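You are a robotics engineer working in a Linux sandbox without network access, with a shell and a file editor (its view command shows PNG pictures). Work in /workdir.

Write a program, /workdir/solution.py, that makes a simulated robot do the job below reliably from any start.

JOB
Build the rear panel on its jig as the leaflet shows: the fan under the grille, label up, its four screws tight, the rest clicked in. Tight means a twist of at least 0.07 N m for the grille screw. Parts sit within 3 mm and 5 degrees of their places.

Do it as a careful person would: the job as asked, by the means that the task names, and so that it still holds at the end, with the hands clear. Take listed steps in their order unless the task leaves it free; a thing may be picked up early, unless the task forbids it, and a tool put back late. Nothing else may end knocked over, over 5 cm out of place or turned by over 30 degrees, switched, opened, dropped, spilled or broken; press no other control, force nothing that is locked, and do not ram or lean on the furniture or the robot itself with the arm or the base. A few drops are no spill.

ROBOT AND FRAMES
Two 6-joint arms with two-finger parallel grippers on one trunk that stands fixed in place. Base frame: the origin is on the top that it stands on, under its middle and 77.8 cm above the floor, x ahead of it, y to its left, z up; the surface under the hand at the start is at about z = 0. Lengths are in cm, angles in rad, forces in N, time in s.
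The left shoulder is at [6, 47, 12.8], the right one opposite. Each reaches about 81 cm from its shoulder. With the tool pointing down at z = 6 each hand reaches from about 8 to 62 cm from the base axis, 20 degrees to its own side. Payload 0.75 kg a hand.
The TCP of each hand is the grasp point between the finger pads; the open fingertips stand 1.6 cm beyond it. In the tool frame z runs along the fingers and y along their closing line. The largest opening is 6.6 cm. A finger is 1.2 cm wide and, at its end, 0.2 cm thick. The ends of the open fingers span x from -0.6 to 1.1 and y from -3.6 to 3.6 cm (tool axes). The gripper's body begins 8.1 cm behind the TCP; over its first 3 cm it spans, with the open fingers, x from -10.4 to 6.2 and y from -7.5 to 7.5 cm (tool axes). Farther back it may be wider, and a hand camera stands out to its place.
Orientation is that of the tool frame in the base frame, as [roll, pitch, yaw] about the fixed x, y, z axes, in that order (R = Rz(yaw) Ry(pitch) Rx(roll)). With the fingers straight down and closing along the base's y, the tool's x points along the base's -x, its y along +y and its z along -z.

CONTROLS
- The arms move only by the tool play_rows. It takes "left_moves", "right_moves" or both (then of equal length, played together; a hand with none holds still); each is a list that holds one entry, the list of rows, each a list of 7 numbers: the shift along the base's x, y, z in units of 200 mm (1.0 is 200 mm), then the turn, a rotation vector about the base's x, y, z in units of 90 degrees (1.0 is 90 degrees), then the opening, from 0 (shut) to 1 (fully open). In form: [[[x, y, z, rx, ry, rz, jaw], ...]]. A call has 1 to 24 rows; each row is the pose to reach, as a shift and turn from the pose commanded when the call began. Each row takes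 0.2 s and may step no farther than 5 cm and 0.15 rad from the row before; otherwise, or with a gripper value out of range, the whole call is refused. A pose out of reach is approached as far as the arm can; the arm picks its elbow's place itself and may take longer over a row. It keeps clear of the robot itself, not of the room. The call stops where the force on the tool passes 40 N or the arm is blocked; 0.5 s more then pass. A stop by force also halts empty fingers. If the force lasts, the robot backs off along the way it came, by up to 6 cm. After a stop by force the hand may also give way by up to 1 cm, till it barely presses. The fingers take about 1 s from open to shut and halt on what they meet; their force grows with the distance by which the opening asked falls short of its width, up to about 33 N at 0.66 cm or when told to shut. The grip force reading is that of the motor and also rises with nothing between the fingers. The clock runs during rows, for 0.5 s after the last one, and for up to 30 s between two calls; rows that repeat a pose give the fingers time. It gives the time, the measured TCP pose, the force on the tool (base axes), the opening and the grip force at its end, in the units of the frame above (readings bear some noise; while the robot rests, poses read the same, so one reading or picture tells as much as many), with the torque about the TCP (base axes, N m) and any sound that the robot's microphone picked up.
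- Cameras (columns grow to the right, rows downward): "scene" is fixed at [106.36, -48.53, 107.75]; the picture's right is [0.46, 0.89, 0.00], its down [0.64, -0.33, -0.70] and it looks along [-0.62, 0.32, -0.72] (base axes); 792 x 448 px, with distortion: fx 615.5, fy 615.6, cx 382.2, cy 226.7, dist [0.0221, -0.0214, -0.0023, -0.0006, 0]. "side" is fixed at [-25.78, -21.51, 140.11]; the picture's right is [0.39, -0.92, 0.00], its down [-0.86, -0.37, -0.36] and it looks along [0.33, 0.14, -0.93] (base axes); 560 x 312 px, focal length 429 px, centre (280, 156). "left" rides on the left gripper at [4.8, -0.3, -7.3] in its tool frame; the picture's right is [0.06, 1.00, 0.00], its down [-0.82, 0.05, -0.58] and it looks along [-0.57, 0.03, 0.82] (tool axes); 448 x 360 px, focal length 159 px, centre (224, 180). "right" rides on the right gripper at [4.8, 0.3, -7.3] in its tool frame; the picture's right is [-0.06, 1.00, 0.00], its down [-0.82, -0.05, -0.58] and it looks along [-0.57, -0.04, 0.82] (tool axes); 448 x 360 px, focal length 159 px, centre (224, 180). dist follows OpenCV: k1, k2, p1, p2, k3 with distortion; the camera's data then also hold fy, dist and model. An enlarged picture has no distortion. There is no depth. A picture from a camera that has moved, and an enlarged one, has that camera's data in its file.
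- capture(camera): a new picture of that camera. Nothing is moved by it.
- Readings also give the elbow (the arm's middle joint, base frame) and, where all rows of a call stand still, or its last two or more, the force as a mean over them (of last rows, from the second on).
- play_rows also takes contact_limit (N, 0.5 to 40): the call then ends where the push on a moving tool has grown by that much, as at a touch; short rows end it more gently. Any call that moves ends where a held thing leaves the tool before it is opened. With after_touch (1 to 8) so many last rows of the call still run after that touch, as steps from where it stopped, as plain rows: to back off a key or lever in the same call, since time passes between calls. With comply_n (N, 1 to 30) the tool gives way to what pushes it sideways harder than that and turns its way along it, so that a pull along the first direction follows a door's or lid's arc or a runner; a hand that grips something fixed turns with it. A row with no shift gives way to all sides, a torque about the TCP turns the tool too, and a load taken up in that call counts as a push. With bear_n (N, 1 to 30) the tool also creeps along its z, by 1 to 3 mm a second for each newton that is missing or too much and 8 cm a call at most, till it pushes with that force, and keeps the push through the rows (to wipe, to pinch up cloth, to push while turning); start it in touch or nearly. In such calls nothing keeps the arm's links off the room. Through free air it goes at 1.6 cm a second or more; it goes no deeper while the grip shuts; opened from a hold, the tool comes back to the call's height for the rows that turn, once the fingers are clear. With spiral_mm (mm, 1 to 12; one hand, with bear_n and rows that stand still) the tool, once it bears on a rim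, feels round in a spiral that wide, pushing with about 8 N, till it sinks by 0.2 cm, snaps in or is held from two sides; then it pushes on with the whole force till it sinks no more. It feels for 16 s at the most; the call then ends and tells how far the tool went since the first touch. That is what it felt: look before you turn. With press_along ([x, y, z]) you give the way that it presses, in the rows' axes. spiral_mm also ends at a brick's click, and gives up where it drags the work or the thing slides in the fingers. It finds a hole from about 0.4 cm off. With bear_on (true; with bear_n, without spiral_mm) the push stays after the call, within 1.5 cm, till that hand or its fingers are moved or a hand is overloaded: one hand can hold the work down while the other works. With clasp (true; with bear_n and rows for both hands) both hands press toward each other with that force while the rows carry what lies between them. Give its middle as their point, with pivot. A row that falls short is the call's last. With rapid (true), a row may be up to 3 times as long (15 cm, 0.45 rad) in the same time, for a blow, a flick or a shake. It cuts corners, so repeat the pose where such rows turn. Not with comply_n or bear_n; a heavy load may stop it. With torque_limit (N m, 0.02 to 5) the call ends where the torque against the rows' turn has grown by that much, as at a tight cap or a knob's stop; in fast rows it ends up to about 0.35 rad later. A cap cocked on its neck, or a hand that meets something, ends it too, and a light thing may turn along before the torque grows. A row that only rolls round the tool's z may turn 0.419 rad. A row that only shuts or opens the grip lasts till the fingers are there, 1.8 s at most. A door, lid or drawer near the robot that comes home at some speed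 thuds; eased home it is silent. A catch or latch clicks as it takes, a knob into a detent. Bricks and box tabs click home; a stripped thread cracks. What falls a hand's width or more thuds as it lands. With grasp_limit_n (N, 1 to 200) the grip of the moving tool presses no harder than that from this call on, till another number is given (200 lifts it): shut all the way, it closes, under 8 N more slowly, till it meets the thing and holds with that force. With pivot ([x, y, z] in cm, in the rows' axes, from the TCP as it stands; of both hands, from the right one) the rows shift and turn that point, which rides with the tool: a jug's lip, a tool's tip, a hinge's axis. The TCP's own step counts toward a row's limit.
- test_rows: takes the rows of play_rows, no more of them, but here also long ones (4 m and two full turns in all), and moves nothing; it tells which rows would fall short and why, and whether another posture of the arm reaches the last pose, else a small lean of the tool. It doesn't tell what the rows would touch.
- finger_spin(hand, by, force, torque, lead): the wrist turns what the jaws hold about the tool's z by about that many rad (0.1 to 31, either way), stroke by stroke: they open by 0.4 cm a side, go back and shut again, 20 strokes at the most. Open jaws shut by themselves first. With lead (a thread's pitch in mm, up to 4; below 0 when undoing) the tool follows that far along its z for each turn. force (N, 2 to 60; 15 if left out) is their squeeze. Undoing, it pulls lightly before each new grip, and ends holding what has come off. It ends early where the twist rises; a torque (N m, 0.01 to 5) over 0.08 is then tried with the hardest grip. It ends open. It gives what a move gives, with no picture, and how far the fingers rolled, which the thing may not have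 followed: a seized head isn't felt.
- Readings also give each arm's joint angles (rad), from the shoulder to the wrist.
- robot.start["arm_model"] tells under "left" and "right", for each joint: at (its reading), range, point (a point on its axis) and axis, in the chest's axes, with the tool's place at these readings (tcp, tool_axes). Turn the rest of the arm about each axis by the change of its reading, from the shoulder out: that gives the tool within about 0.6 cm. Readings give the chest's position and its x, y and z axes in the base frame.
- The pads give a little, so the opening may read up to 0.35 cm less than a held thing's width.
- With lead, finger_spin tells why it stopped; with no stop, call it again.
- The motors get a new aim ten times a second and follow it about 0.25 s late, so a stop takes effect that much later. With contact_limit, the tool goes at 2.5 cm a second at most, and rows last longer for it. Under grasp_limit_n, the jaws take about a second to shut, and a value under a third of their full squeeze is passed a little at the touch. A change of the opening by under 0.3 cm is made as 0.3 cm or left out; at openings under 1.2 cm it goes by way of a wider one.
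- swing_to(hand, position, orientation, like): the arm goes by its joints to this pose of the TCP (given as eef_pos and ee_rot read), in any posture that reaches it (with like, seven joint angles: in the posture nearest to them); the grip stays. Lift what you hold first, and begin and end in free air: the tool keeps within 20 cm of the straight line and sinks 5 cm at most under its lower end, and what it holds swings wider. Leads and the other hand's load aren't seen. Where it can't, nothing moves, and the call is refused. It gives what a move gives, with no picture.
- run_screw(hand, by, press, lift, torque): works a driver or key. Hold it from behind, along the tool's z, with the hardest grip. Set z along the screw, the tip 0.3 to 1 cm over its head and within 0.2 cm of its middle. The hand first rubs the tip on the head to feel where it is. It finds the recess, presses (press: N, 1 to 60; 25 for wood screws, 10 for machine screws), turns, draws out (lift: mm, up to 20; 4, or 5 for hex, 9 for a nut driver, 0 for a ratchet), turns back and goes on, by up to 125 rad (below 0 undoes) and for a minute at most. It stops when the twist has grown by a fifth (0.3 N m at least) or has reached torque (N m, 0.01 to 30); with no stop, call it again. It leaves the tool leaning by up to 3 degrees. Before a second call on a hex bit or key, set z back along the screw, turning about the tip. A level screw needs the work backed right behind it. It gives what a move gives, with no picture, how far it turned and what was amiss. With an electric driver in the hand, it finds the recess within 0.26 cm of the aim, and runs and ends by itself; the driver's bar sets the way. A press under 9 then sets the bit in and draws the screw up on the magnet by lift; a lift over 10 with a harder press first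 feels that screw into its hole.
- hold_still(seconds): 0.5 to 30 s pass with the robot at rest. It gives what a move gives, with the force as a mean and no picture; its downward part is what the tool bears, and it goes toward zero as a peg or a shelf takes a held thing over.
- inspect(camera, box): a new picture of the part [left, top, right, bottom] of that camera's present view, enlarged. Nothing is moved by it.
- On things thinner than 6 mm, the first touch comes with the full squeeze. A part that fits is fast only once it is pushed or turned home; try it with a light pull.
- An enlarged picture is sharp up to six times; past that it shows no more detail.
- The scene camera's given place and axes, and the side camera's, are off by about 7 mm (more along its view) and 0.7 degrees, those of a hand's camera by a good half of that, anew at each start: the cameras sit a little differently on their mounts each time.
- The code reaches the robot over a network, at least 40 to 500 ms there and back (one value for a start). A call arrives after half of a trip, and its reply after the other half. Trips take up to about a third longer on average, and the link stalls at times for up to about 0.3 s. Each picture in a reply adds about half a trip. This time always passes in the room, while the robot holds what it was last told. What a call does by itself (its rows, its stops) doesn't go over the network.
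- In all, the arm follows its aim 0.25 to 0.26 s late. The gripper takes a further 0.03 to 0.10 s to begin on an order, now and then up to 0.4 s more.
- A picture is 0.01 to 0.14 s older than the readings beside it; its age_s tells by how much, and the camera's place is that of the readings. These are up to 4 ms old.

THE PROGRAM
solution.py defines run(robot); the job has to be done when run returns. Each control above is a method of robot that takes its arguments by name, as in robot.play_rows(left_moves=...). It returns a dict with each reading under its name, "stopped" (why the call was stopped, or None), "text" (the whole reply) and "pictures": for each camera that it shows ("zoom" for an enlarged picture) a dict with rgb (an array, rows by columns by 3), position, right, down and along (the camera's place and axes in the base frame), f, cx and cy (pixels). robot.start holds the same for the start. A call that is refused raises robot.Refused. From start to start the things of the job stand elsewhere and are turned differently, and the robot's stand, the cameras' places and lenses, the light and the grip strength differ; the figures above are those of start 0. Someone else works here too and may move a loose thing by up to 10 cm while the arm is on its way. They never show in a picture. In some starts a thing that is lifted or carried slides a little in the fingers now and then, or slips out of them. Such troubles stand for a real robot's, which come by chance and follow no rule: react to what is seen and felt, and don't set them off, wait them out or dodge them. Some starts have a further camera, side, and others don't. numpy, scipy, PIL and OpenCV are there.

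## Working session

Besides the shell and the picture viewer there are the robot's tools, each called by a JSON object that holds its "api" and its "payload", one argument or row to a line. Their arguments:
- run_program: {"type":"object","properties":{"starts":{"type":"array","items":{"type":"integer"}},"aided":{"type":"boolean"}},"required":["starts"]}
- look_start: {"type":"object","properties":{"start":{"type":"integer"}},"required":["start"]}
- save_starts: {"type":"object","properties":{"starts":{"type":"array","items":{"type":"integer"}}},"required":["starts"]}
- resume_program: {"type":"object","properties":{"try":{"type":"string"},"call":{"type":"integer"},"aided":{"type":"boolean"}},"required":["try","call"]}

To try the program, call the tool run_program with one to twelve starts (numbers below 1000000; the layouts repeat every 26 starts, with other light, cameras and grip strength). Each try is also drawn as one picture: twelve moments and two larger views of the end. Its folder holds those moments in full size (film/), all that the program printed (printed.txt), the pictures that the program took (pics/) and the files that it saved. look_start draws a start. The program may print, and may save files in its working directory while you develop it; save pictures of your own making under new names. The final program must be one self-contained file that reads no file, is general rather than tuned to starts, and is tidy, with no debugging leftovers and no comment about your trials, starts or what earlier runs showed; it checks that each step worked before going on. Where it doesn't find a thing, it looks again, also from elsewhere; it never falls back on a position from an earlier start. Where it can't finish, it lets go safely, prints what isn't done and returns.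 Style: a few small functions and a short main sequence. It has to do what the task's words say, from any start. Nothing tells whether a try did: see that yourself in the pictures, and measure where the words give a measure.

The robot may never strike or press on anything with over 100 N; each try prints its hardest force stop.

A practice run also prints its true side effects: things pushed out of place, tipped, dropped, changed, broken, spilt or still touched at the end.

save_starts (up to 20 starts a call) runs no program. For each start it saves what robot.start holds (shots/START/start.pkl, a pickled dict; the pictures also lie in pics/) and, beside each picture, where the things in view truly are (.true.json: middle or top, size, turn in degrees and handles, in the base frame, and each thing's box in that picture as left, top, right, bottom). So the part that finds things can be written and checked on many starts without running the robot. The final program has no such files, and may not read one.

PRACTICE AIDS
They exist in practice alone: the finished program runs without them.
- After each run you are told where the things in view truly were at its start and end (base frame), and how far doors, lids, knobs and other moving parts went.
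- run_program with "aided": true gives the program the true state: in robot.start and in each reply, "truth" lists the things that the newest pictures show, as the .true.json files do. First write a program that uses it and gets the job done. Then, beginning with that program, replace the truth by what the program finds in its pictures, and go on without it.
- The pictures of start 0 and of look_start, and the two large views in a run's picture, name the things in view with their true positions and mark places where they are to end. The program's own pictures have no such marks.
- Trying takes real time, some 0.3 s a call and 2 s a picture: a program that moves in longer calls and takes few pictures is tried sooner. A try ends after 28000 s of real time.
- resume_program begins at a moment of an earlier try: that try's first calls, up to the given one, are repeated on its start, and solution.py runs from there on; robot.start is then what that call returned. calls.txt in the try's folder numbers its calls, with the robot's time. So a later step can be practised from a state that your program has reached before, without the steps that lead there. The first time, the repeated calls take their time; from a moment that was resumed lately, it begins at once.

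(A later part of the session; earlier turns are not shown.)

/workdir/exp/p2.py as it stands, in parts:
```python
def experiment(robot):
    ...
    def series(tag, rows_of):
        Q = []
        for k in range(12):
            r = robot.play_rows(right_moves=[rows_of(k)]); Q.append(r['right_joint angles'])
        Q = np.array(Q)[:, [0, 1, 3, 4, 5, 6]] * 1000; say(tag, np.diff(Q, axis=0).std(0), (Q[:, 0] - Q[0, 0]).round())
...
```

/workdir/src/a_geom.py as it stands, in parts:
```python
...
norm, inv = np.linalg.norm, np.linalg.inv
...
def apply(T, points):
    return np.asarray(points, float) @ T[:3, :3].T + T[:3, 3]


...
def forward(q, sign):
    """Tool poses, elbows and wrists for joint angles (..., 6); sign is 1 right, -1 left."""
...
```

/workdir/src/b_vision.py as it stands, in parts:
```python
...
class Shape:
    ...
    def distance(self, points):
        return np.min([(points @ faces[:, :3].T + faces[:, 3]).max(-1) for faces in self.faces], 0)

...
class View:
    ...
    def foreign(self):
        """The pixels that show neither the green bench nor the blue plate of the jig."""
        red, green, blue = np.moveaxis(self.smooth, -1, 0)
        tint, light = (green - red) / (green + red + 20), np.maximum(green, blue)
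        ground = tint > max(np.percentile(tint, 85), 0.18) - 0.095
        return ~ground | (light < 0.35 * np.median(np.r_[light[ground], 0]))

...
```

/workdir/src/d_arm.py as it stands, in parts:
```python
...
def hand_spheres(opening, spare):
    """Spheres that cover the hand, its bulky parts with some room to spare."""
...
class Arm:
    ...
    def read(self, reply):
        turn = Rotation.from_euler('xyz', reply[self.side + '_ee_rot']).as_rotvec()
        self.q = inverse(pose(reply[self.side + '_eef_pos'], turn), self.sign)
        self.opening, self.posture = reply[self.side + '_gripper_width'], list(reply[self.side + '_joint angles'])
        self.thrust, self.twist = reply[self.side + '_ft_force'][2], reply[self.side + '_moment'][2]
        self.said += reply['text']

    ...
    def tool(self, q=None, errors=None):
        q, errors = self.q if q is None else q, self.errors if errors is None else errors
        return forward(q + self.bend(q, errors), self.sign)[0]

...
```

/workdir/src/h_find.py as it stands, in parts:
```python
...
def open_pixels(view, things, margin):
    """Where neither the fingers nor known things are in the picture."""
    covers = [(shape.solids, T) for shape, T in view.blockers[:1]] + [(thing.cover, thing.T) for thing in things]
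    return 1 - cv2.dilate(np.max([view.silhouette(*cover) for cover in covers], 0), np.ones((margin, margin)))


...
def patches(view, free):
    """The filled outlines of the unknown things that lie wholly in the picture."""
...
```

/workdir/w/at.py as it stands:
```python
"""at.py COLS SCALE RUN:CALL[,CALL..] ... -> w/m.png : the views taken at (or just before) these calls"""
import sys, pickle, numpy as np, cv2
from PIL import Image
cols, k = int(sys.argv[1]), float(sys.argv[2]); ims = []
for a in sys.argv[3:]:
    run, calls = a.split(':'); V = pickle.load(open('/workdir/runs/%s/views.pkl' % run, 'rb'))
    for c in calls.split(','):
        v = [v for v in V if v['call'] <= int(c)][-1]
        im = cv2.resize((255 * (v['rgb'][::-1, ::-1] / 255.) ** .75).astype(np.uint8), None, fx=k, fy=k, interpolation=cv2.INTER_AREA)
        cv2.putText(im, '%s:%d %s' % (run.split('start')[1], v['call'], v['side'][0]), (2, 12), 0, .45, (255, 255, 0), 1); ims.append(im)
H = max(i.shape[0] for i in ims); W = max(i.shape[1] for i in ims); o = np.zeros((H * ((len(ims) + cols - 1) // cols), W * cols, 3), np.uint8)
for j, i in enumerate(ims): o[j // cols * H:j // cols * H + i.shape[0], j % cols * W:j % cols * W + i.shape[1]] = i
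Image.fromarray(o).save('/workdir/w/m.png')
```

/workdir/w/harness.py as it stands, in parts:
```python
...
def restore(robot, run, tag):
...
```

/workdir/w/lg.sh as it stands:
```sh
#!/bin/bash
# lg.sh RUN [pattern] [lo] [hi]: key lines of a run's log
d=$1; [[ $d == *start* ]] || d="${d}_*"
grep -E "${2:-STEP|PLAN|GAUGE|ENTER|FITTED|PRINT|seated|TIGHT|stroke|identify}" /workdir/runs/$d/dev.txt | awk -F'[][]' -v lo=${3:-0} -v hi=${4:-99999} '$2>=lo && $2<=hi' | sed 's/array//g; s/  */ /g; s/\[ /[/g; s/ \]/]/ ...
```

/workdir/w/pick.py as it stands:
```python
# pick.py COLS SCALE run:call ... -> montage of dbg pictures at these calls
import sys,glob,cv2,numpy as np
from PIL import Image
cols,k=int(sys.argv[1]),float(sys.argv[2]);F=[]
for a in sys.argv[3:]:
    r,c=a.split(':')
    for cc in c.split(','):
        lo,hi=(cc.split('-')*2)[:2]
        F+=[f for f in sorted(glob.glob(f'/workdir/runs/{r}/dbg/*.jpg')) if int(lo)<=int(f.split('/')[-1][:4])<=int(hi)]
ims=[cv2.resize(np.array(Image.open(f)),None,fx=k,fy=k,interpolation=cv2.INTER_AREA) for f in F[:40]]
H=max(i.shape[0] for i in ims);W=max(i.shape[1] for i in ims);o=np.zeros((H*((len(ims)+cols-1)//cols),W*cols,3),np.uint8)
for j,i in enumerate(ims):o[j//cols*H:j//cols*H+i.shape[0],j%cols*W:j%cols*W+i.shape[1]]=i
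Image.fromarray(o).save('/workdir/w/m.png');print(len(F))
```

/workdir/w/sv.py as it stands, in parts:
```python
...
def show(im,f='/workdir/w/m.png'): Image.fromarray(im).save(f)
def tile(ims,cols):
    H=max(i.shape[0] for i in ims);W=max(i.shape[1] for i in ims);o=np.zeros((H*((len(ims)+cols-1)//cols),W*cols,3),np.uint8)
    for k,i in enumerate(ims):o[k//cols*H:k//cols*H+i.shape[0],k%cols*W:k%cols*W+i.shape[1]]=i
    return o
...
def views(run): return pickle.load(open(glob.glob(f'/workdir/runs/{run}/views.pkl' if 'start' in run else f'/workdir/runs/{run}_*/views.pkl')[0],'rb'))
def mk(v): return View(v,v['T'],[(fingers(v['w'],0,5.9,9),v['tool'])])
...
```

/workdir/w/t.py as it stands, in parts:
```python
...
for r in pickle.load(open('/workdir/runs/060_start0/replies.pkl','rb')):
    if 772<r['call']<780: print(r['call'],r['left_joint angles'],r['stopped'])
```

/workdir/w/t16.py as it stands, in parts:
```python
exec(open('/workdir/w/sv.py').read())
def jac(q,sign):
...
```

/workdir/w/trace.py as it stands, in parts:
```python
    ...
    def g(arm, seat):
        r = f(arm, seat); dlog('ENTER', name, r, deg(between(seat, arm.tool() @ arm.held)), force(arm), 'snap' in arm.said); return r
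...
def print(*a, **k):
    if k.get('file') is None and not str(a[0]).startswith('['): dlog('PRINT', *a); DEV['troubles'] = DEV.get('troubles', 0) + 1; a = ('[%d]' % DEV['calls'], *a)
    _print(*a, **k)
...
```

View /workdir/w/m.png

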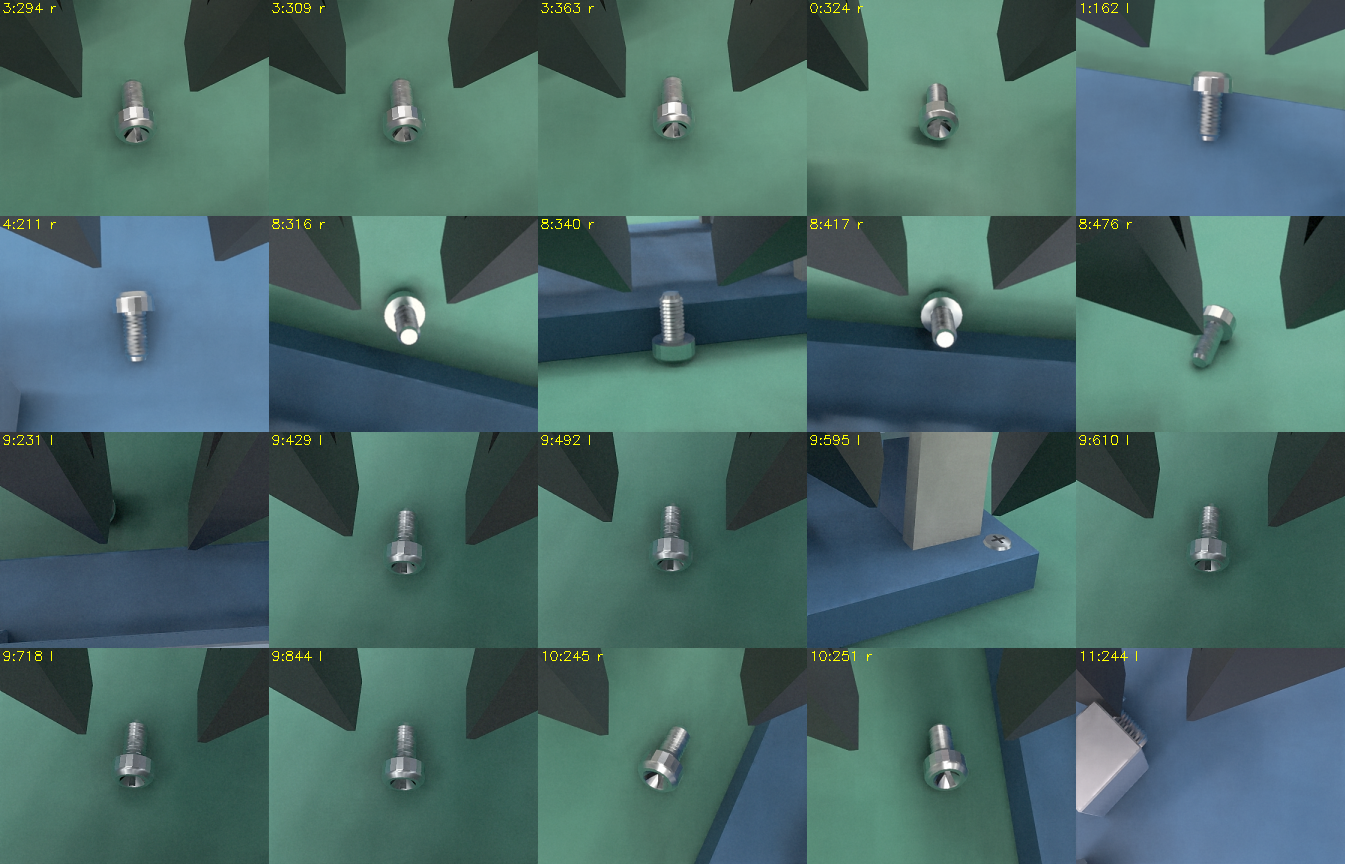

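```bash
cd /workdir && cat > w/t10.py <<'EOF'
exec(open('/workdir/w/sv.py').read())
ims=[]
for run,c in (('3',294),('9',429),('1',162),('4',211),('8',340),('8',476),('10',245)):
    v=mk([v for v in views('067_start'+run) if v['call']<=c][-1])
    free=open_pixels(v,[],5); f=v.foreign()
    red, green, blue = np.moveaxis(v.smooth, -1, 0); tint=(green - red) / (green + red + 20)
    print(run,c,np.percentile(tint,[50,85]).round(3),[p.sum() for p in patches(v,free)])
    im=v.rgb.copy(); im[(f&free)>0]=(255,0,0); im[free==0]//=3
    ims.append(cv2.resize(im[::-1,::-1],None,fx=.5,fy=.5))
show(tile(ims,7))
EOF
python w/t10.py; W=170 w/lg.sh 067_start3 . 289 294; W=170 w/lg.sh 067_start0 . 322 331
```

```text
[0] 3 294 [0.21 0.23] [np.uint64(3953)]
[0] 9 429 [0.24 0.27] [np.uint64(3874)]
[0] 1 162 [0.18 0.21] [np.uint64(4142)]
[0] 4 211 [0.18 0.2 ] [np.uint64(3898)]
[0] 8 340 [0.25 0.28] []
[0] 8 476 [0.24 0.25] [np.uint64(2376)]
[0] 10 245 [0.23 0.25] [np.uint64(4156)]
[289] left {'left': 24} t 590.4 [28.81, 43.51, 28.38] F [1.7, -0.9, -5.4] w 6.59 0.1 
[290] left {'left': 4} t 592.0 [27.12, 47.05, 31.48] F [2.6, -0.3, -2.6] w 6.59 0.1 
[290] follow want [-540, -374, -631, -909, 915, 1957] miss [1, 12, 4, -3, -3, 1] aim-q [-2, -24, -7, -2, -1, 3] tip miss [0.23 0.04 -0.37]
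[291] swing_to left {'hand': 'left', 'position': [26.94, 46.97, 31.86], 'orientation': [-3.13, 0.01, 3.14], 'like': [-0.01, -0.44, 0.0, 1.7, 0.0, 1.88, -0.01]} t 593.0 [2
[292] right {'right': 24} t 598.8 [8.12, -17.51, 27.38] F [-0.7, -4.5, -5.1] w 1.91 0.1 
[293] right {'right': 13} t 602.2 [25.73, -15.02, 4.57] F [-3.5, -7.0, -0.1] w 1.91 0.0 
[293] follow want [1044, 648, 215, -61, -849, -1608] miss [2, -7, 0, 0, 3, -7] aim-q [-3, 0, -14, 4, 7, -8] tip miss [-0.06 0.04 0.25]
[294] PRINT fit screw 2: the screw is not where it was
[322] swing_to left {'hand': 'left', 'position': [26.44, 46.64, 31.93], 'orientation': [-3.12, -0.0, -3.12], 'like': [0.0, -0.44, 0.0, 1.71, 0.02, 1.9, 0.04]} t 708.5 [26
[323] right {'right': 21} t 713.7 [35.64, -18.31, 4.97] F [1.7, -1.0, 4.3] w 2.49 0.1 
[323] follow want [905, 844, -35, -308, -688, 882] miss [-7, 1, 2, -3, -2, -4] aim-q [-4, -1, 3, -4, -9, -1] tip miss [0.22 -0.26 -0.07]
[324] identify 0.82 ('screw', ([37.11, -18.8 , 0.38]), ([-0.97, 0. , 0.26])) area 2988
[325] right {'right': 3} t 715.8 [36.04, -18.62, 3.74] F [-0.5, 1.8, 3.5] w 2.49 0.2 
[325] follow want [-16, 19, 18, -9, -37, -2] miss [-5, -1, 4, -3, -1, -1] aim-q [-4, -2, 5, -5, -10, -2] tip miss [0.12 -0.24 -0.04]
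[326] right {'right': 3} t 717.3 [36.14, -18.81, 3.7] F [1.0, 1.7, 0.2] w 2.49 0.1 
[326] follow want [-6, 0, 2, 0, 0, -3] miss [-1, -1, 2, -1, -2, 3] aim-q [-3, -20, 5, -1, -3, 2] tip miss [0.02 -0.04 -0.01]
[327] right {'right': 5} t 719.2 [36.4, -19.2, 2.19] F [1.2, 2.0, 4.5] w 2.49 0.1 
[327] follow want [-9, 20, 23, -11, -45, 11] miss [0, -1, -1, -1, 2, 0] aim-q [-2, -3, 3, -4, -7, 1] tip miss [0.02 -0.02 0.08]
[328] right {'right': 3} t 720.6 [36.41, -19.24, 2.22] F [-3.4, -3.9, -2.1] w 2.49 0.0 
[328] follow want [0, 0, -3, 0, 5, 0] miss [0, -1, -1, 1, 1, 0] aim-q [1, -20, -16, 1, 7, 1] tip miss [0. 0.03 0.05]
[329] right {'right': 3} t 722.1 [36.4, -19.2, 2.25] F [2.5, 3.5, 0.4] w 0.74 32.9 
[330] right {'right': 4} t 724.1 [36.28, -19.23, 5.11] F [-1.3, -2.3, 0.0] w 0.0 25.1 stopped in row 4 (right hand): the held thing left the tool; the commanded pose is n
[331] swing_to right {'hand': 'right', 'position': [36.48, -18.93, 6.03], 'orientation': [-2.88, 0.11, -2.99], 'like': [0.87, 0.38, 0.0, 1.69, -0.29, 1.21, 0.85]} t 725.1
[331] PRINT fit screw 2: the screw is not where it was
```

```bash
cd /workdir && W=210 w/lg.sh 067_start6 . 412 436 | grep -v "follow want" | cut -c1-190 | head -32; W=130 w/lg.sh 067_start6 "PLAN" 400 700
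```

```text
[412] right {'right': 4} t 786.3 [17.3, -36.48, 3.2] F [-1.5, 2.3, 4.4] w 1.48 0.1 
[413] right {'right': 3} t 787.6 [17.48, -36.24, 3.49] F [1.3, 2.3, -3.0] w 1.48 0.2 
[414] right {'right': 3} t 789.0 [17.38, -36.26, 3.25] F [-0.9, -6.2, -2.2] w 1.48 0.1 
[415] right {'right': 5} t 790.6 [17.57, -36.61, 2.46] F [-0.9, 2.0, 4.9] w 1.48 0.0 right hand out of reach, approached as far as the arm can: row 4 (row 4: the arm would meet the robot's b
[416] swing_to right {'hand': 'right', 'position': [17.76, -36.32, 2.72], 'orientation': [3.09, 0.35, 2.09], 'like': [1.14, -0.28, 0.0, 2.68, -0.39, 0.96, 2.43]} t 791.5 [17.59, -36.62, 2.46
[417] right {'right': 3} t 792.7 [17.7, -36.48, 2.4] F [0.3, 1.9, 5.3] w 1.48 0.1 right hand out of reach, approached as far as the arm can: row 2 (row 2: the arm would meet the robot's body
[418] swing_to right {'hand': 'right', 'position': [17.89, -36.19, 2.67], 'orientation': [3.08, 0.34, 2.09], 'like': [1.13, -0.28, 0.0, 2.68, -0.39, 0.95, 2.44]} t 793.7 [17.71, -36.49, 2.4]
[419] right {'right': 3} t 794.9 [17.81, -36.4, 2.34] F [-2.2, 1.0, 4.0] w 1.48 0.0 right hand out of reach, approached as far as the arm can: row 2 (row 2: the arm would meet the robot's bo
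[420] swing_to right {'hand': 'right', 'position': [18.0, -36.11, 2.61], 'orientation': [3.07, 0.34, 2.08], 'like': [1.13, -0.28, 0.0, 2.68, -0.39, 0.94, 2.44]} t 795.9 [17.81, -36.42, 2.34]
[421] right {'right': 3} t 797.0 [17.86, -36.37, 2.32] F [-0.3, 3.0, 2.6] w 1.48 0.1 right hand out of reach, approached as far as the arm can: row 2 (row 2: the arm would meet the robot's b
[422] swing_to right {'hand': 'right', 'position': [18.06, -36.08, 2.59], 'orientation': [3.07, 0.33, 2.08], 'like': [1.13, -0.28, 0.0, 2.68, -0.39, 0.93, 2.44]} t 798.0 [17.86, -36.38, 2.32
[423] right {'right': 3} t 799.0 [17.88, -36.29, 2.31] F [0.5, 2.5, 2.6] w 1.48 0.0 right hand out of reach, approached as far as the arm can: row 1 (row 1: the arm would meet the robot's bo
[424] swing_to right {'hand': 'right', 'position': [18.08, -36.0, 2.58], 'orientation': [3.07, 0.33, 2.08], 'like': [1.13, -0.28, 0.0, 2.68, -0.39, 0.93, 2.44]} t 800.0 [17.88, -36.35, 2.26]
[425] right {'right': 3} t 800.9 [17.91, -36.31, 2.26] F [-0.8, -0.3, 0.1] w 1.48 0.0 right hand out of reach, approached as far as the arm can: row 1 (row 1: the arm would meet the robot's 
[426] swing_to right {'hand': 'right', 'position': [18.11, -36.02, 2.53], 'orientation': [3.07, 0.33, 2.08], 'like': [1.12, -0.28, 0.0, 2.68, -0.39, 0.93, 2.44]} t 801.9 [17.92, -36.3, 2.26]
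[427] right {'right': 3} t 802.9 [17.92, -36.3, 2.25] F [-1.3, -1.9, 2.9] w 1.48 0.0 right hand out of reach, approached as far as the arm can: row 1 (row 1: the arm would meet the robot's b
[428] swing_to right {'hand': 'right', 'position': [18.12, -36.01, 2.52], 'orientation': [3.07, 0.33, 2.08], 'like': [1.12, -0.28, 0.0, 2.68, -0.39, 0.92, 2.44]} t 803.8 [17.95, -36.32, 2.27
[429] right {'right': 3} t 804.8 [17.95, -36.31, 2.26] F [1.5, 3.6, 2.4] w 1.48 0.1 right hand out of reach, approached as far as the arm can: row 1 (row 1: the arm would meet the robot's bo
[430] swing_to right {'hand': 'right', 'position': [18.15, -36.02, 2.53], 'orientation': [3.06, 0.33, 2.07], 'like': [1.12, -0.28, 0.0, 2.68, -0.39, 0.92, 2.44]} t 805.7 [17.94, -36.32, 2.24
[431] right {'right': 3} t 806.7 [17.94, -36.32, 2.24] F [1.4, 1.8, 0.7] w 1.48 0.0 right hand out of reach, approached as far as the arm can: row 1 (row 1: the arm would meet the robot's bo
[432] swing_to right {'hand': 'right', 'position': [18.14, -36.03, 2.51], 'orientation': [3.06, 0.33, 2.07], 'like': [1.12, -0.28, 0.0, 2.68, -0.39, 0.92, 2.44]} t 807.6 [17.94, -36.32, 2.24
[433] right {'right': 3} t 808.6 [17.95, -36.31, 2.25] F [0.6, 2.7, -0.3] w 1.48 0.0 right hand out of reach, approached as far as the arm can: row 1 (row 1: the arm would meet the robot's b
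[434] swing_to right {'hand': 'right', 'position': [18.15, -36.02, 2.53], 'orientation': [3.06, 0.33, 2.07], 'like': [1.12, -0.28, 0.0, 2.68, -0.39, 0.92, 2.44]} t 809.6 [17.94, -36.32, 2.24
[435] right {'right': 3} t 810.5 [17.95, -36.31, 2.25] F [0.0, 2.2, 0.8] w 1.48 0.1 right hand out of reach, approached as far as the arm can: row 1 (row 1: the arm would meet the robot's bo
[436] swing_to right {'hand': 'right', 'position': [18.15, -36.02, 2.53], 'orientation': [3.06, 0.33, 2.07], 'like': [1.12, -0.28, 0.0, 2.68, -0.39, 0.92, 2.44]} t 811.5 [17.95, -36.32, 2.25
[436] PRINT fit screw 4: the right hand does not get to its place
[436] PLAN screw right from [17.9 -37.1 0.4] to [14.6 -20.3 0.2] z 0.26 final False lean 21 21 w 0.35 1.9 s
[408] PLAN screw right from [17.8 -37. 0.4] to [14.6 -20.3 0.2] z 0.26 final False lean 21 21 w 0.35 1.8 s
[436] PLAN screw right from [17.9 -37.1 0.4] to [14.6 -20.3 0.2] z 0.26 final False lean 21 21 w 0.35 1.9 s
[462] PLAN screw right from [17.9 -37. 0.4] to [37.4 -7.7 0.2] z 0.26 final False lean 21 21 w 0.35 2.2 s
[489] PLAN screw right from [17.9 -37. 0.4] to [46.3 -22.6 0.2] z 0.26 final False lean 21 21 w 0.35 2.3 s
[515] PLAN screw right from [17.8 -37. 0.4] to [40. -0.7 0.2] z 0.26 final False lean 27 27 w 0.35 2.2 s
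[540] PLAN screw right from [17.9 -37. 0.4] to [46.3 -22.6 0.2] z 0.26 final False lean 27 27 w 0.35 2.6 s
[565] PLAN screw right from [17.9 -36.9 0.4] to [46. -6.7 0.2] z 0.26 final False lean 33 33 w 0.35 2.0 s
[592] PLAN screw right from [18. -37.1 0.4] to [37.7 -7.4 0.2] z 0.26 final False lean 33 33 w 0.35 2.7 s
[617] PLAN screw right from [18. -37.1 0.4] to [37.7 -7.4 0.2] z 0.26 final False lean 21 21 w 0.35 2.4 s
```

```bash
cd /workdir && grep -h -o "out of reach.*" runs/067_start*/dev.txt | sed 's/row [0-9]*/row N/g; s/[0-9.]\+/#/g' | cut -c1-220 | sort | uniq -c | sort -rn | head; cat > w/t11.py <<'EOF'
exec(open('/workdir/w/sv.py').read())
class Fake:
    start={'left_joint angles':[0]*7,'right_joint angles':[0]*7}
def load(run,tag): return restore(Fake,run,tag)
def reply(run,call): return [r for r in pickle.load(open('/workdir/runs/%s/replies.pkl'%run,'rb')) if r['call']<=call][-1]
def setq(arm,r): arm.read(dict(r,text=''))
EOF
cat > w/t12.py <<'EOF'
exec(open('/workdir/w/t11.py').read())
import re
for run in sorted(glob.glob('/workdir/runs/067_*')):
    run=run.split('/')[-1]; calls=[(int(m[1]),m[2]) for l in open('/workdir/runs/%s/dev.txt'%run) if (m:=re.match(r"\[(\d+)\] play_rows (\w+).*robot's body",l))]
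    if not calls: continue
    arms,things,jig=load(run,'end'); last=-99
    for c,side in calls:
        if c-last<12: last=c; continue
        last=c; arm=arms[side=='right']; setq(arm,reply(run,c)); out=[]
        for T in (arm.tool(),forward(arm.q,arm.sign)[0]):
            h=hand_spheres(arm.opening,0); S=np.c_[apply(T,h[:,:3]),h[:,3]]; g=np.array([[t.shape.distance(apply(inv(t.T),s[:3]))-s[3] for s in S] for t in things[:3]]); i,j=np.unravel_index(g.argmin(),g.shape)
            out+=['%.2f'%g.min(),i,h[j].round(1),S[j,:3].round(1)]
        print(run,c,side,arm.q.round(2),*out)
EOF
python w/t12.py
```

```text
    110 out of reach, approached as far as the arm can: row N (row N: the arm would meet the robot's body; short by # cm and # rad)
[643] 067_start6 415 right [ 1.14 -0.28  2.68 -0.39  0.96  2.44] 0.52 1 [-1.3 -2.3 -3.6  1.5] [ 15.6 -37.9   6.3] 0.47 1 [-1.3 -2.3 -3.6  1.5] [ 15.4 -37.8   6.2]
[1403] 067_start8 211 left [ 0.28 -0.41  2.64  0.02  0.91 -0.9 ] 0.61 2 [ 1.  -4.9 -3.6  1.5] [17.9 41.1  8. ] 0.63 2 [ 1.  -4.9 -3.6  1.5] [17.8 41.   8. ]
```

```bash
cd /workdir && W=175 w/lg.sh 067_start11 "PLAN|PRINT|identify|force on|passed|blocked|stopped" 160 330 | sed 's/{.*} t [0-9.]*//' | head -40; grep -c . runs/067_start11/dev.txt
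```

```text
[162] identify 0.98 ('slot blank', ([10.2 , 11.39, 0.83]), ([0., 0., 1.])) area 14423
[188] identify 0.88 ('rocker', ([23.87, 20.31, 0.77]), ([0.17, -0.98, 0.14])) area 10865
[188] PLAN screw right from [28.1 -0.7 1.4] to [10. -22.7 0.2] z 0.26 final False lean 9 9 w 0.35 1.8 s
[192] identify 0.80 ('screw', ([28.12, -0.85, 1.38]), ([0.65, -0.72, 0.26])) area 3720
[204] right  [29.03, -0.65, 4.61] F [1.2, 2.8, 7.3] w 1.33 0.1 stopped in row 3 (right hand): the force on the tool passed its limit at 40 N (the readings 
[207] right  [28.96, -0.65, 4.6] F [-1.5, -1.8, 7.4] w 1.41 0.1 stopped in row 3 (right hand): the force on the tool passed its limit at 42 N (the readings
[210] right  [28.92, -0.62, 4.48] F [0.0, -2.0, 6.1] w 1.36 0.0 stopped in row 3 (right hand): the force on the tool passed its limit at 44 N (the readings
[212] right  [28.89, -0.61, 4.4] F [-2.0, -2.6, 8.2] w 1.34 0.0 stopped in row 3 (right hand): the force on the tool passed its limit at 46 N (the readings
[214] right  [28.85, -0.55, 4.43] F [0.9, 1.2, 8.4] w 1.3 0.1 stopped in row 3 (right hand): the force on the tool passed its limit at 40 N (the readings a
[215] PRINT clear the jig: the right hand does not get to its place
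[215] PLAN screw left from [28.1 -0.9 1.4] to [46. 21.3 0.2] z 0.26 final False lean 15 15 w 0.35 2.1 s
[216] right  [27.53, -1.53, 4.75] F [2.6, 4.7, 2.3] w 4.5 0.1 stopped in row 3 (right hand): the force on the tool passed its limit at 44 N (the readings 
[222] identify 0.86 ('screw', ([28.16, -0.76, 1.38]), ([0.62, -0.74, 0.26])) area 4188
[235] PRINT clear the jig: the left hand does not get to its place
[235] PLAN screw right from [28.2 -0.8 1.4] to [10. -30.7 0.2] z 0.26 final False lean 33 33 w 0.85 2.1 s
[236] left  [25.84, -0.81, 4.2] F [3.7, -6.2, -0.1] w 6.43 0.0 stopped in row 5 (left hand): the force on the tool passed its limit at 43 N (the readings a
[238] left  [25.96, -0.87, 4.27] F [1.7, -3.7, 1.1] w 6.5 0.1 stopped in row 4 (left hand): the force on the tool passed its limit at 48 N (the readings ar
[240] left  [26.1, -0.93, 4.36] F [2.8, -5.9, 0.9] w 6.48 0.2 stopped in row 4 (left hand): the force on the tool passed its limit at 50 N (the readings ar
[241] PRINT clear the jig: the left arm cannot get there
[241] PLAN screw left from [28.2 -0.8 1.4] to [31.4 22.3 0.2] z 0.26 final False lean 9 9 w 0.35 2.0 s
[244] PRINT clear the jig: the screw is not where it was
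[245] left  [31.05, -1.75, 3.76] F [-2.7, -4.1, -17.7] w 1.22 0.1 stopped in row 6 (left hand): the force on the tool passed its limit at 51 N (the reading
[247] left  [31.42, -1.6, 3.53] F [-2.1, 2.5, -3.5] w 1.34 0.0 stopped in row 6 (left hand): the force on the tool passed its limit at 50 N (the readings a
[249] left  [31.65, -1.32, 3.85] F [0.8, -2.7, 1.4] w 1.26 0.0 stopped in row 5 (left hand): the force on the tool passed its limit at 46 N (the readings ar
[251] left  [30.7, -1.97, 4.05] F [5.4, -11.1, 2.0] w 1.47 0.1 stopped in row 10 (left hand): the force on the tool passed its limit at 50 N (the readings 
[259] identify 0.87 ('screw', ([29.97, 0.08, 1.38]), ([0.96, 0.1 , 0.26])) area 1855
[259] PLAN fan left from [9. 22.1 1.3] to [25.2 5.9 1.] z 1.00 final True lean 0 0 w 6 0.1 s
[290] PLAN none screw [29.97 0.08 1.38]
[292] PRINT clear the jig: the screw is not where it was
[298] identify 0.87 ('screw', ([30.01, 0.06, 1.38]), ([0.96, 0.1 , 0.26])) area 2150
[298] PLAN panel left from [41.4 2.8 0.8] to [25.2 -2.1 3.5] z 1.00 final True lean 0 0 w 0.15 0.1 s
[323] PLAN none screw [30.01 0.06 1.38]
[323] PRINT clear the jig: the screw cannot be reached
[323] PLAN none screw [30.01 0.06 1.38]
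[323] PRINT clear the jig: the screw cannot be reached
[323] PLAN none screw [30.01 0.06 1.38]
[323] PRINT clear the jig: the screw cannot be reached
[323] PLAN none screw [30.01 0.06 1.38]
[323] PRINT clear the jig: the screw cannot be reached
[323] PRINT Traceback (most recent call last):
525
```

```bash
cd /workdir && python w/at.py 5 0.6 067_start11:170,192,220,244,262,292 067_start9:200,1400,1425,1442 067_start8:195 067_start10:629,1118 067_start4:284,1232
```

```text
(no output)
```

View /workdir/w/m.png

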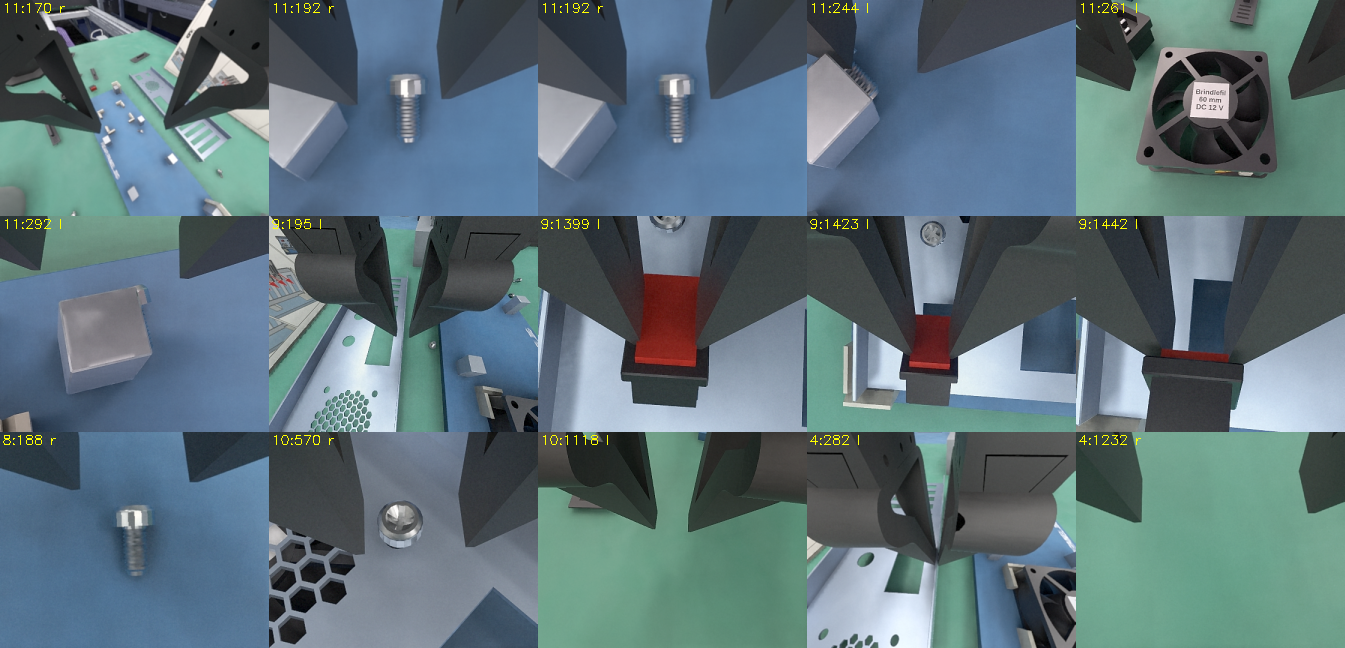

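```bash
cd /workdir && for s in 0 1 2 4 5 7 8 9 10; do echo "== $s: $(W=400 w/lg.sh 067_start$s "PLAN.*final True|ENTER click" | awk '/PLAN/{printf " %s%s:", substr($3,1,3), substr($4=="blank"?$5:$4,1,1)} /ENTER/{printf "%s", ($4=="True")?"+":"-"}' | sed 's/ scr[lr]:\| fan[lr]:\| pan[lr]://g')"; done; W=135 w/lg.sh 067_start9 "ENTER|GAUGE|bear" 1395 1445 | sed 's/{.*} t [0-9.]*//'; W=135 w/lg.sh 067_start1 "ENTER" 1100 1320;  W=135 w/lg.sh 067_start4 "ENTER" 900 1125
```

```text
== 0:  rocl:+ inll:+ porl:+ gror:+ gror:+ slor:+ slor:+ slor:+ slor:+
== 1:  rocl:------- rocl:+ inll:+ porl:+ gror:------- grol:+ gror:-+ slol:+ slol:+ slol:+ slol:+
== 2:  rocl:-+ inll:+ porl:+ gror:+ gror:+ slor:-+ slor:+ slor:+ slor:-+
== 4:  rocl:------- rocl:+ inll:+ porl:+ gror: gror:+ gror:+ slor:+ slor:+ slor:+ slor:-+
== 5:  rocl:+ inll:+ porl:+ gror:+ gror:------- gror:------- grol:+ slor:+ slol:+ slol: slol: slol: slol:+ slor:+
== 7:  rocl:-+ inll:------- inll:+ porl:+ gror:+ gror:+ slol:+ slol:+ slol:+ slol:+
== 8:  rocl:+ inll:+ porl:+ gror:+ gror:+ slor:+ slor:+ slor:+ slor:+
== 9:  rocl:----
== 10:  rocl:+ inll:+ porl: porl:+ gror:+ gror:+ slor:+ slor:--+ slor:+ slor:+
[1397] ENTER click_in False [-0.01 -0.64 0.57 -0.82 -0.42 0.6] [5.1, -0.5, 33.2] False
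[1399] GAUGE rocker change [-0.02 -0.01 -0.09 -0.51 0.64 -0.13] vs nominal [-0.83 -0.13 -0.07 2.94 -25.19 0.87] w 0.99 depth 10.77
[1402] GAUGE rocker change [-0.01 0.01 -0.02 0.41 0.31 0.03] vs nominal [-0.83 -0.14 -0.05 3.25 -24.78 0.92] w 0.99 depth 10.79
[1413] left  [27.61, 15.86, 6.29] F [0.6, -1.5, 2.0] w 0.9
[1418] ENTER click_in False [0.01 -0.74 0.52 -3.36 -0.15 0.13] [8.7, -7.4, 33.7] False
[1420] GAUGE rocker change [-0.01 -0.55 -0.11 -18.07 -0.13 -0.51] vs nominal [-1.39 -0.16 -0.14 3.21 -42.86 0.86] w 0.99 depth 11.02
[1422] GAUGE rocker change [0. -0.03 0.05 -0.52 0.2 0.16] vs nominal [-1.38 -0.16 -0.2 3.47 -43.38 0.76] w 0.99 depth 10.97
[1431] left  [27.15, 14.84, 5.38] F [-6.8, 9.9, 11.1] w 0.
[1438] ENTER click_in False [-0.81 -1.17 -0.36 -2.48 1.66 1.42] [15.5, -3.9, 36.4] False
[1440] GAUGE rocker change [-0.09 -0.03 -0.07 10.89 1.01 -1.] vs nominal [-1.44 -0.25 -0.17 3.84 -32.47 1.96] w 0.97 depth 11.02
[1222] ENTER click_in False [0.11 -0.5 0.88 -1.07 -0.72 1.23] [2.6, -4.2, 35.1] False
[1235] ENTER click_in False [0.12 -0.69 0.7 -1.49 0.25 0.62] [4.1, -4.6, 34.2] False
[1247] ENTER click_in False [0.1 -0.36 0.46 0.08 -0.14 1.52] [7.4, 0.9, 33.9] False
[1260] ENTER click_in False [0.12 -0.78 0.49 -0.47 -1.29 1.7] [6.2, 1.3, 38.7] False
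[1279] ENTER click_in False [0.15 -0.68 0.64 -2.43 -1.46 0.75] [3.1, 2.3, 33.4] False
[1292] ENTER click_in False [-0.04 -0.35 0.49 -0.91 -0.27 1.52] [8.6, -3.3, 35.4] False
[1312] ENTER click_in False [0.35 -0.64 0.67 0.24 -0.47 0.63] [4.7, -0.7, 33.3] False
[1011] ENTER click_in False [0.09 -0.84 0.75 -1.33 0.08 -0.05] [1.6, -1.2, 33.5] False
[1032] ENTER click_in False [0.04 -0.57 0.69 -1.44 -1.04 0.41] [4.7, -7.1, 31.2] False
[1055] ENTER click_in False [-0.02 -0.62 0.52 -2.47 -0.81 0.63] [5.2, -2.6, 34.6] False
[1071] ENTER click_in False [-0.07 -0.66 0.58 -0.09 0.68 0.7] [5.9, -4.3, 32.6] False
[1085] ENTER click_in False [0.01 -0.78 0.66 -2.49 -0.43 0.46] [5.3, -6.4, 34.8] False
[1097] ENTER click_in False [-0.03 -0.55 0.77 0.08 -1.21 2.04] [-0.3, 7.0, 31.2] False
[1117] ENTER click_in False [0.38 -0.52 1.2 1.44 0.52 0.61] [3.2, -7.9, 33.8] False
```

```bash
cd /workdir && W=330 w/lg.sh 067_start9 . 1372 1398 | grep -v "follow want\|swing_to" | sed "s/{'left': \([0-9]*\).*} t [0-9.]*/\1/; s/left //" | cut -c1-250; python w/pick.py 5 0.6 067_start9:1380-1402 067_start4:985-1014 >/dev/null
```

```text
[1372] 10 [27.72, 15.71, 7.49] F [-3.4, 8.7, -1.2] w 0.99 32.8 
[1373] 3 [27.65, 15.89, 7.38] F [2.2, -6.1, 0.2] w 0.99 32.7 
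[1374] fit rocker share 0.57 moved [-0.03 -0.04 0.05 -1.36 0.93 -0.02] at [27.41 17.03 4.53]
[1374] GAUGE rocker change [-0.01 -0.03 0.04 -1.26 0.28 -0.01] vs nominal [-0.7 -0.06 -0.22 1.93 -23.89 0.03] w 0.99 depth 10.57
[1375] fit panel share 0.99 moved [0.01 -0.02 -0.01 -0.01 0.01 -0.04] at [25.44 2.97 3.49]
[1375] fit panel share 0.00 moved [0. 0. 0. 0. 0. 0.] at [25.44 2.97 3.49]
[1376] 3 [27.74, 15.63, 6.8] F [-3.8, 8.0, -1.1] w 0.99 33.2 
[1377] 3 [27.71, 15.86, 6.79] F [-2.9, 5.6, 1.5] w 0.99 33.0 
[1378] 3 [27.73, 15.81, 6.79] F [-1.6, 4.0, -2.0] w 0.99 33.0 
[1379] 3 [27.76, 15.79, 6.83] F [-2.4, 3.4, -1.0] w 0.99 33.5 
[1380] 3 [27.78, 15.71, 6.7] F [2.2, -5.5, 1.5] w 0.99 33.3 
[1381] 3 [27.73, 15.8, 6.78] F [1.2, -0.5, -4.4] w 0.99 33.0 
[1382] 3 [27.77, 15.34, 6.03] F [2.7, -8.4, 6.0] w 0.99 33.2 stopped in row 3 (left hand): it sank and bears again, or is held from two sides; the commanded pose is now the measured one the left tool went since the first touch: [-0.01, -0.26, -0.61]
[1384] 5 [27.77, 15.27, 6.01] F [0.5, 2.4, 23.4] w 0.99 32.6 
[1385] 2 [27.77, 15.27, 6.0] F [3.9, -2.0, 29.3] w 0.99 32.2 
[1386] 2 [27.78, 15.27, 5.99] F [4.4, -1.1, 37.3] w 0.99 33.0 
[1386] ENTER click_in False [0.01 -0.59 0.73 -1.68 0.3 0.68] [4.4, -1.1, 37.3] False
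[1387] 3 [27.69, 15.28, 7.36] F [-0.6, -1.2, -5.2] w 0.99 33.6 
[1388] fit rocker share 0.60 moved [-0.07 -0.06 -0.08 -1.36 1.64 -0.52] at [27.39 16.3 4.4]
[1388] GAUGE rocker change [-0.04 -0.05 -0.09 -0.97 0.32 -0.48] vs nominal [-0.78 -0.1 -0.16 2.18 -24.86 0.56] w 0.99 depth 10.66
[1389] 4 [27.79, 15.74, 7.45] F [-4.3, 7.7, -0.6] w 0.99 33.9 
[1390] fit rocker share 0.60 moved [-0.04 0. -0.01 0.16 1.3 -0.03] at [27.55 16.93 4.52]
[1390] GAUGE rocker change [-0. 0. -0.01 0.17 0.14 -0.03] vs nominal [-0.78 -0.11 -0.15 2.32 -24.69 0.62] w 0.99 depth 10.68
[1391] fit panel share 0.98 moved [-0.04 0.03 -0.01 -0. 0.04 0.02] at [25.39 3.02 3.49]
[1391] fit panel share 0.44 moved [-0.07 -0. -0. 0. -0. 0.] at [25.32 3.02 3.49]
[1392] 3 [27.62, 15.85, 6.84] F [1.4, -0.5, 3.8] w 0.99 33.3 
[1393] 3 [27.57, 15.22, 5.91] F [13.1, -15.4, 8.8] w 0.99 33.1 the left tool went since the first touch: [-0.02, -0.59, -0.34]
[1395] 5 [27.6, 15.23, 5.91] F [1.8, 0.5, 22.2] w 0.99 33.1 
[1396] 2 [27.6, 15.23, 5.91] F [5.4, -2.3, 27.3] w 0.99 32.7 
[1397] 2 [27.61, 15.23, 5.9] F [5.1, -0.5, 33.2] w 0.99 33.0 
[1397] ENTER click_in False [-0.01 -0.64 0.57 -0.82 -0.42 0.6] [5.1, -0.5, 33.2] False
[1398] 3 [27.67, 15.23, 7.42] F [0.0, -0.1, -5.3] w 0.99 32.8 
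```

```bash
cd /workdir && for s in 9 4 1 2 0; do W=110 w/lg.sh 067_start$s "GAUGE rocker|PLAN rocker" | sed 's/change.*vs nominal//' | head -9 | awk '{printf "%s | ", $0} END{print ""}' | sed 's/GAUGE rocker//g; s/PLAN rocker//g; s/depth [0-9.]*//g' | cut -c1-700; done; python w/pick.py 4 0.75 067_start9:1340-1375 067_start4:975-1000
```

```text
[1337]  left from [34.3 41.8 0.8] to [40. 8. 0.] z 1.00 final False lean 46 36 w 2.19 0.2 s | [1353]   [0.08 0.01 -0.01 0.02 -0.34 0.26] w 2. | [1362]  left from [40. 8. 1.1] to [27.5 17. 2.4] z 1.00 final True lean 0 0 w 1.1 0.2 s | [1369]   [0. -0.03 -0.08 1.25 -0.63 -0.01] w 0. | [1371]   [-0.69 -0.05 -0.17 1.67 -22.63 -0.02] | [1374]   [-0.7 -0.06 -0.22 1.93 -23.89 0.03]  | [1388]   [-0.78 -0.1 -0.16 2.18 -24.86 0.56] | [1390]   [-0.78 -0.11 -0.15 2.32 -24.69 0.62] w 0. | [1399]   [-0.83 -0.13 -0.07 2.94 -25.19 0.87 | 
[968]  left from [38.8 28.7 0.7] to [40. 8. 0.] z 1.00 final False lean 34 48 w 2.19 0.3 s | [982]   [-0. -0.03 -0.02 0.85 0.26 0.13] w 2.0 | [989]  left from [40. 8. 1.] to [27.5 12.2 2.4] z 1.00 final True lean 0 0 w 1.1 0.2 s | [998]   [0.02 0.02 0.03 -0.94 -0.6 -0.16] w 0.9 | [1000]   [-0.39 0.06 -0.13 -2.1 -15.32 -0.14]  | [1002]   [-0.42 0.07 -0.19 -2.6 -16.88 -0.3] w | [1013]   [-0.76 0.14 -0.31 -3.18 -27.47 -0.4] | [1016]   [-0.76 0.13 -0.36 -3.11 -28.24 -0.41] w | [1034]   [-0.78 0.01 -0.28 -2.22 -28.41 -0.08 | 
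[1172]  left from [5.9 32.7 0.8] to [40. 8. 0.] z 1.00 final False lean 46 36 w 2.19 0.2 s | [1186]   [-0.01 0.02 0.07 -0.21 -0.07 1.44] w 2. | [1198]  left from [40. 7.9 1.2] to [27.5 22. 2.4] z 1.00 final True lean 0 0 w 1.1 0.2 s | [1209]   [-0.66 0.06 -0.16 -0.52 -20.09 -0.17 | [1211]   [-0.68 0.06 -0.22 -0.82 -21.41 -0.25] w | [1214]   [-0.68 0.07 -0.24 -1.27 -21.81 -0.39]  | [1224]   [-0.75 0.11 -0.18 -1.74 -22.68 -0.27 | [1226]   [-0.74 0.11 -0.16 -1.91 -22.19 -0.34]  | [1237]   [-1.03 0.15 -0.19 -2.69 -32.16 -0.0 | 
[791]  left from [24.8 33.6 0.8] to [44. 16. 0.] z 1.00 final False lean 40 42 w 2.19 0.3 s | [800]   [-0.01 -0.01 -0.02 0.26 0.43 -0.1] w 2. | [809]  left from [44. 16. 1.1] to [28.2 11.9 2.4] z 1.00 final True lean 0 0 w 1.1 0.2 s | [819]   [0.02 -0.05 0.03 1.42 -0.55 -0.05] w 0.99 | [821]   [0.02 -0.05 0.03 1.41 -0.53 0.29] w 0.99 dept | [823]   [0.02 -0.05 0.02 1.5 -0.52 0.26] w 0.99 de | [835]   [-0.06 -0.02 -0.12 0.63 -3.07 -0.19] w | [837]   [-0.05 -0.02 -0.12 0.45 -3.11 0.04] w 0.99 | 
[894]  left from [26.2 34.9 0.7] to [40. 8. 0.] z 1.00 final False lean 46 36 w 2.19 0.3 s | [907]   [-0.07 -0.04 0.01 0.8 -0.89 -0.82] w 2. | [914]  left from [39.9 7.9 1.] to [28.6 12.1 2.4] z 1.00 final True lean 1 0 w 1.1 0.2 s | [937]   [0.03 0.06 0.06 -1.64 -0.62 -0.03] w 0.9 | [939]   [0.05 0.06 0.03 -1.96 -0.59 -0.26] w 0.99  | [941]   [0.05 0.06 0.03 -1.96 -0.59 -0.38] w 0.99  | 
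14
```

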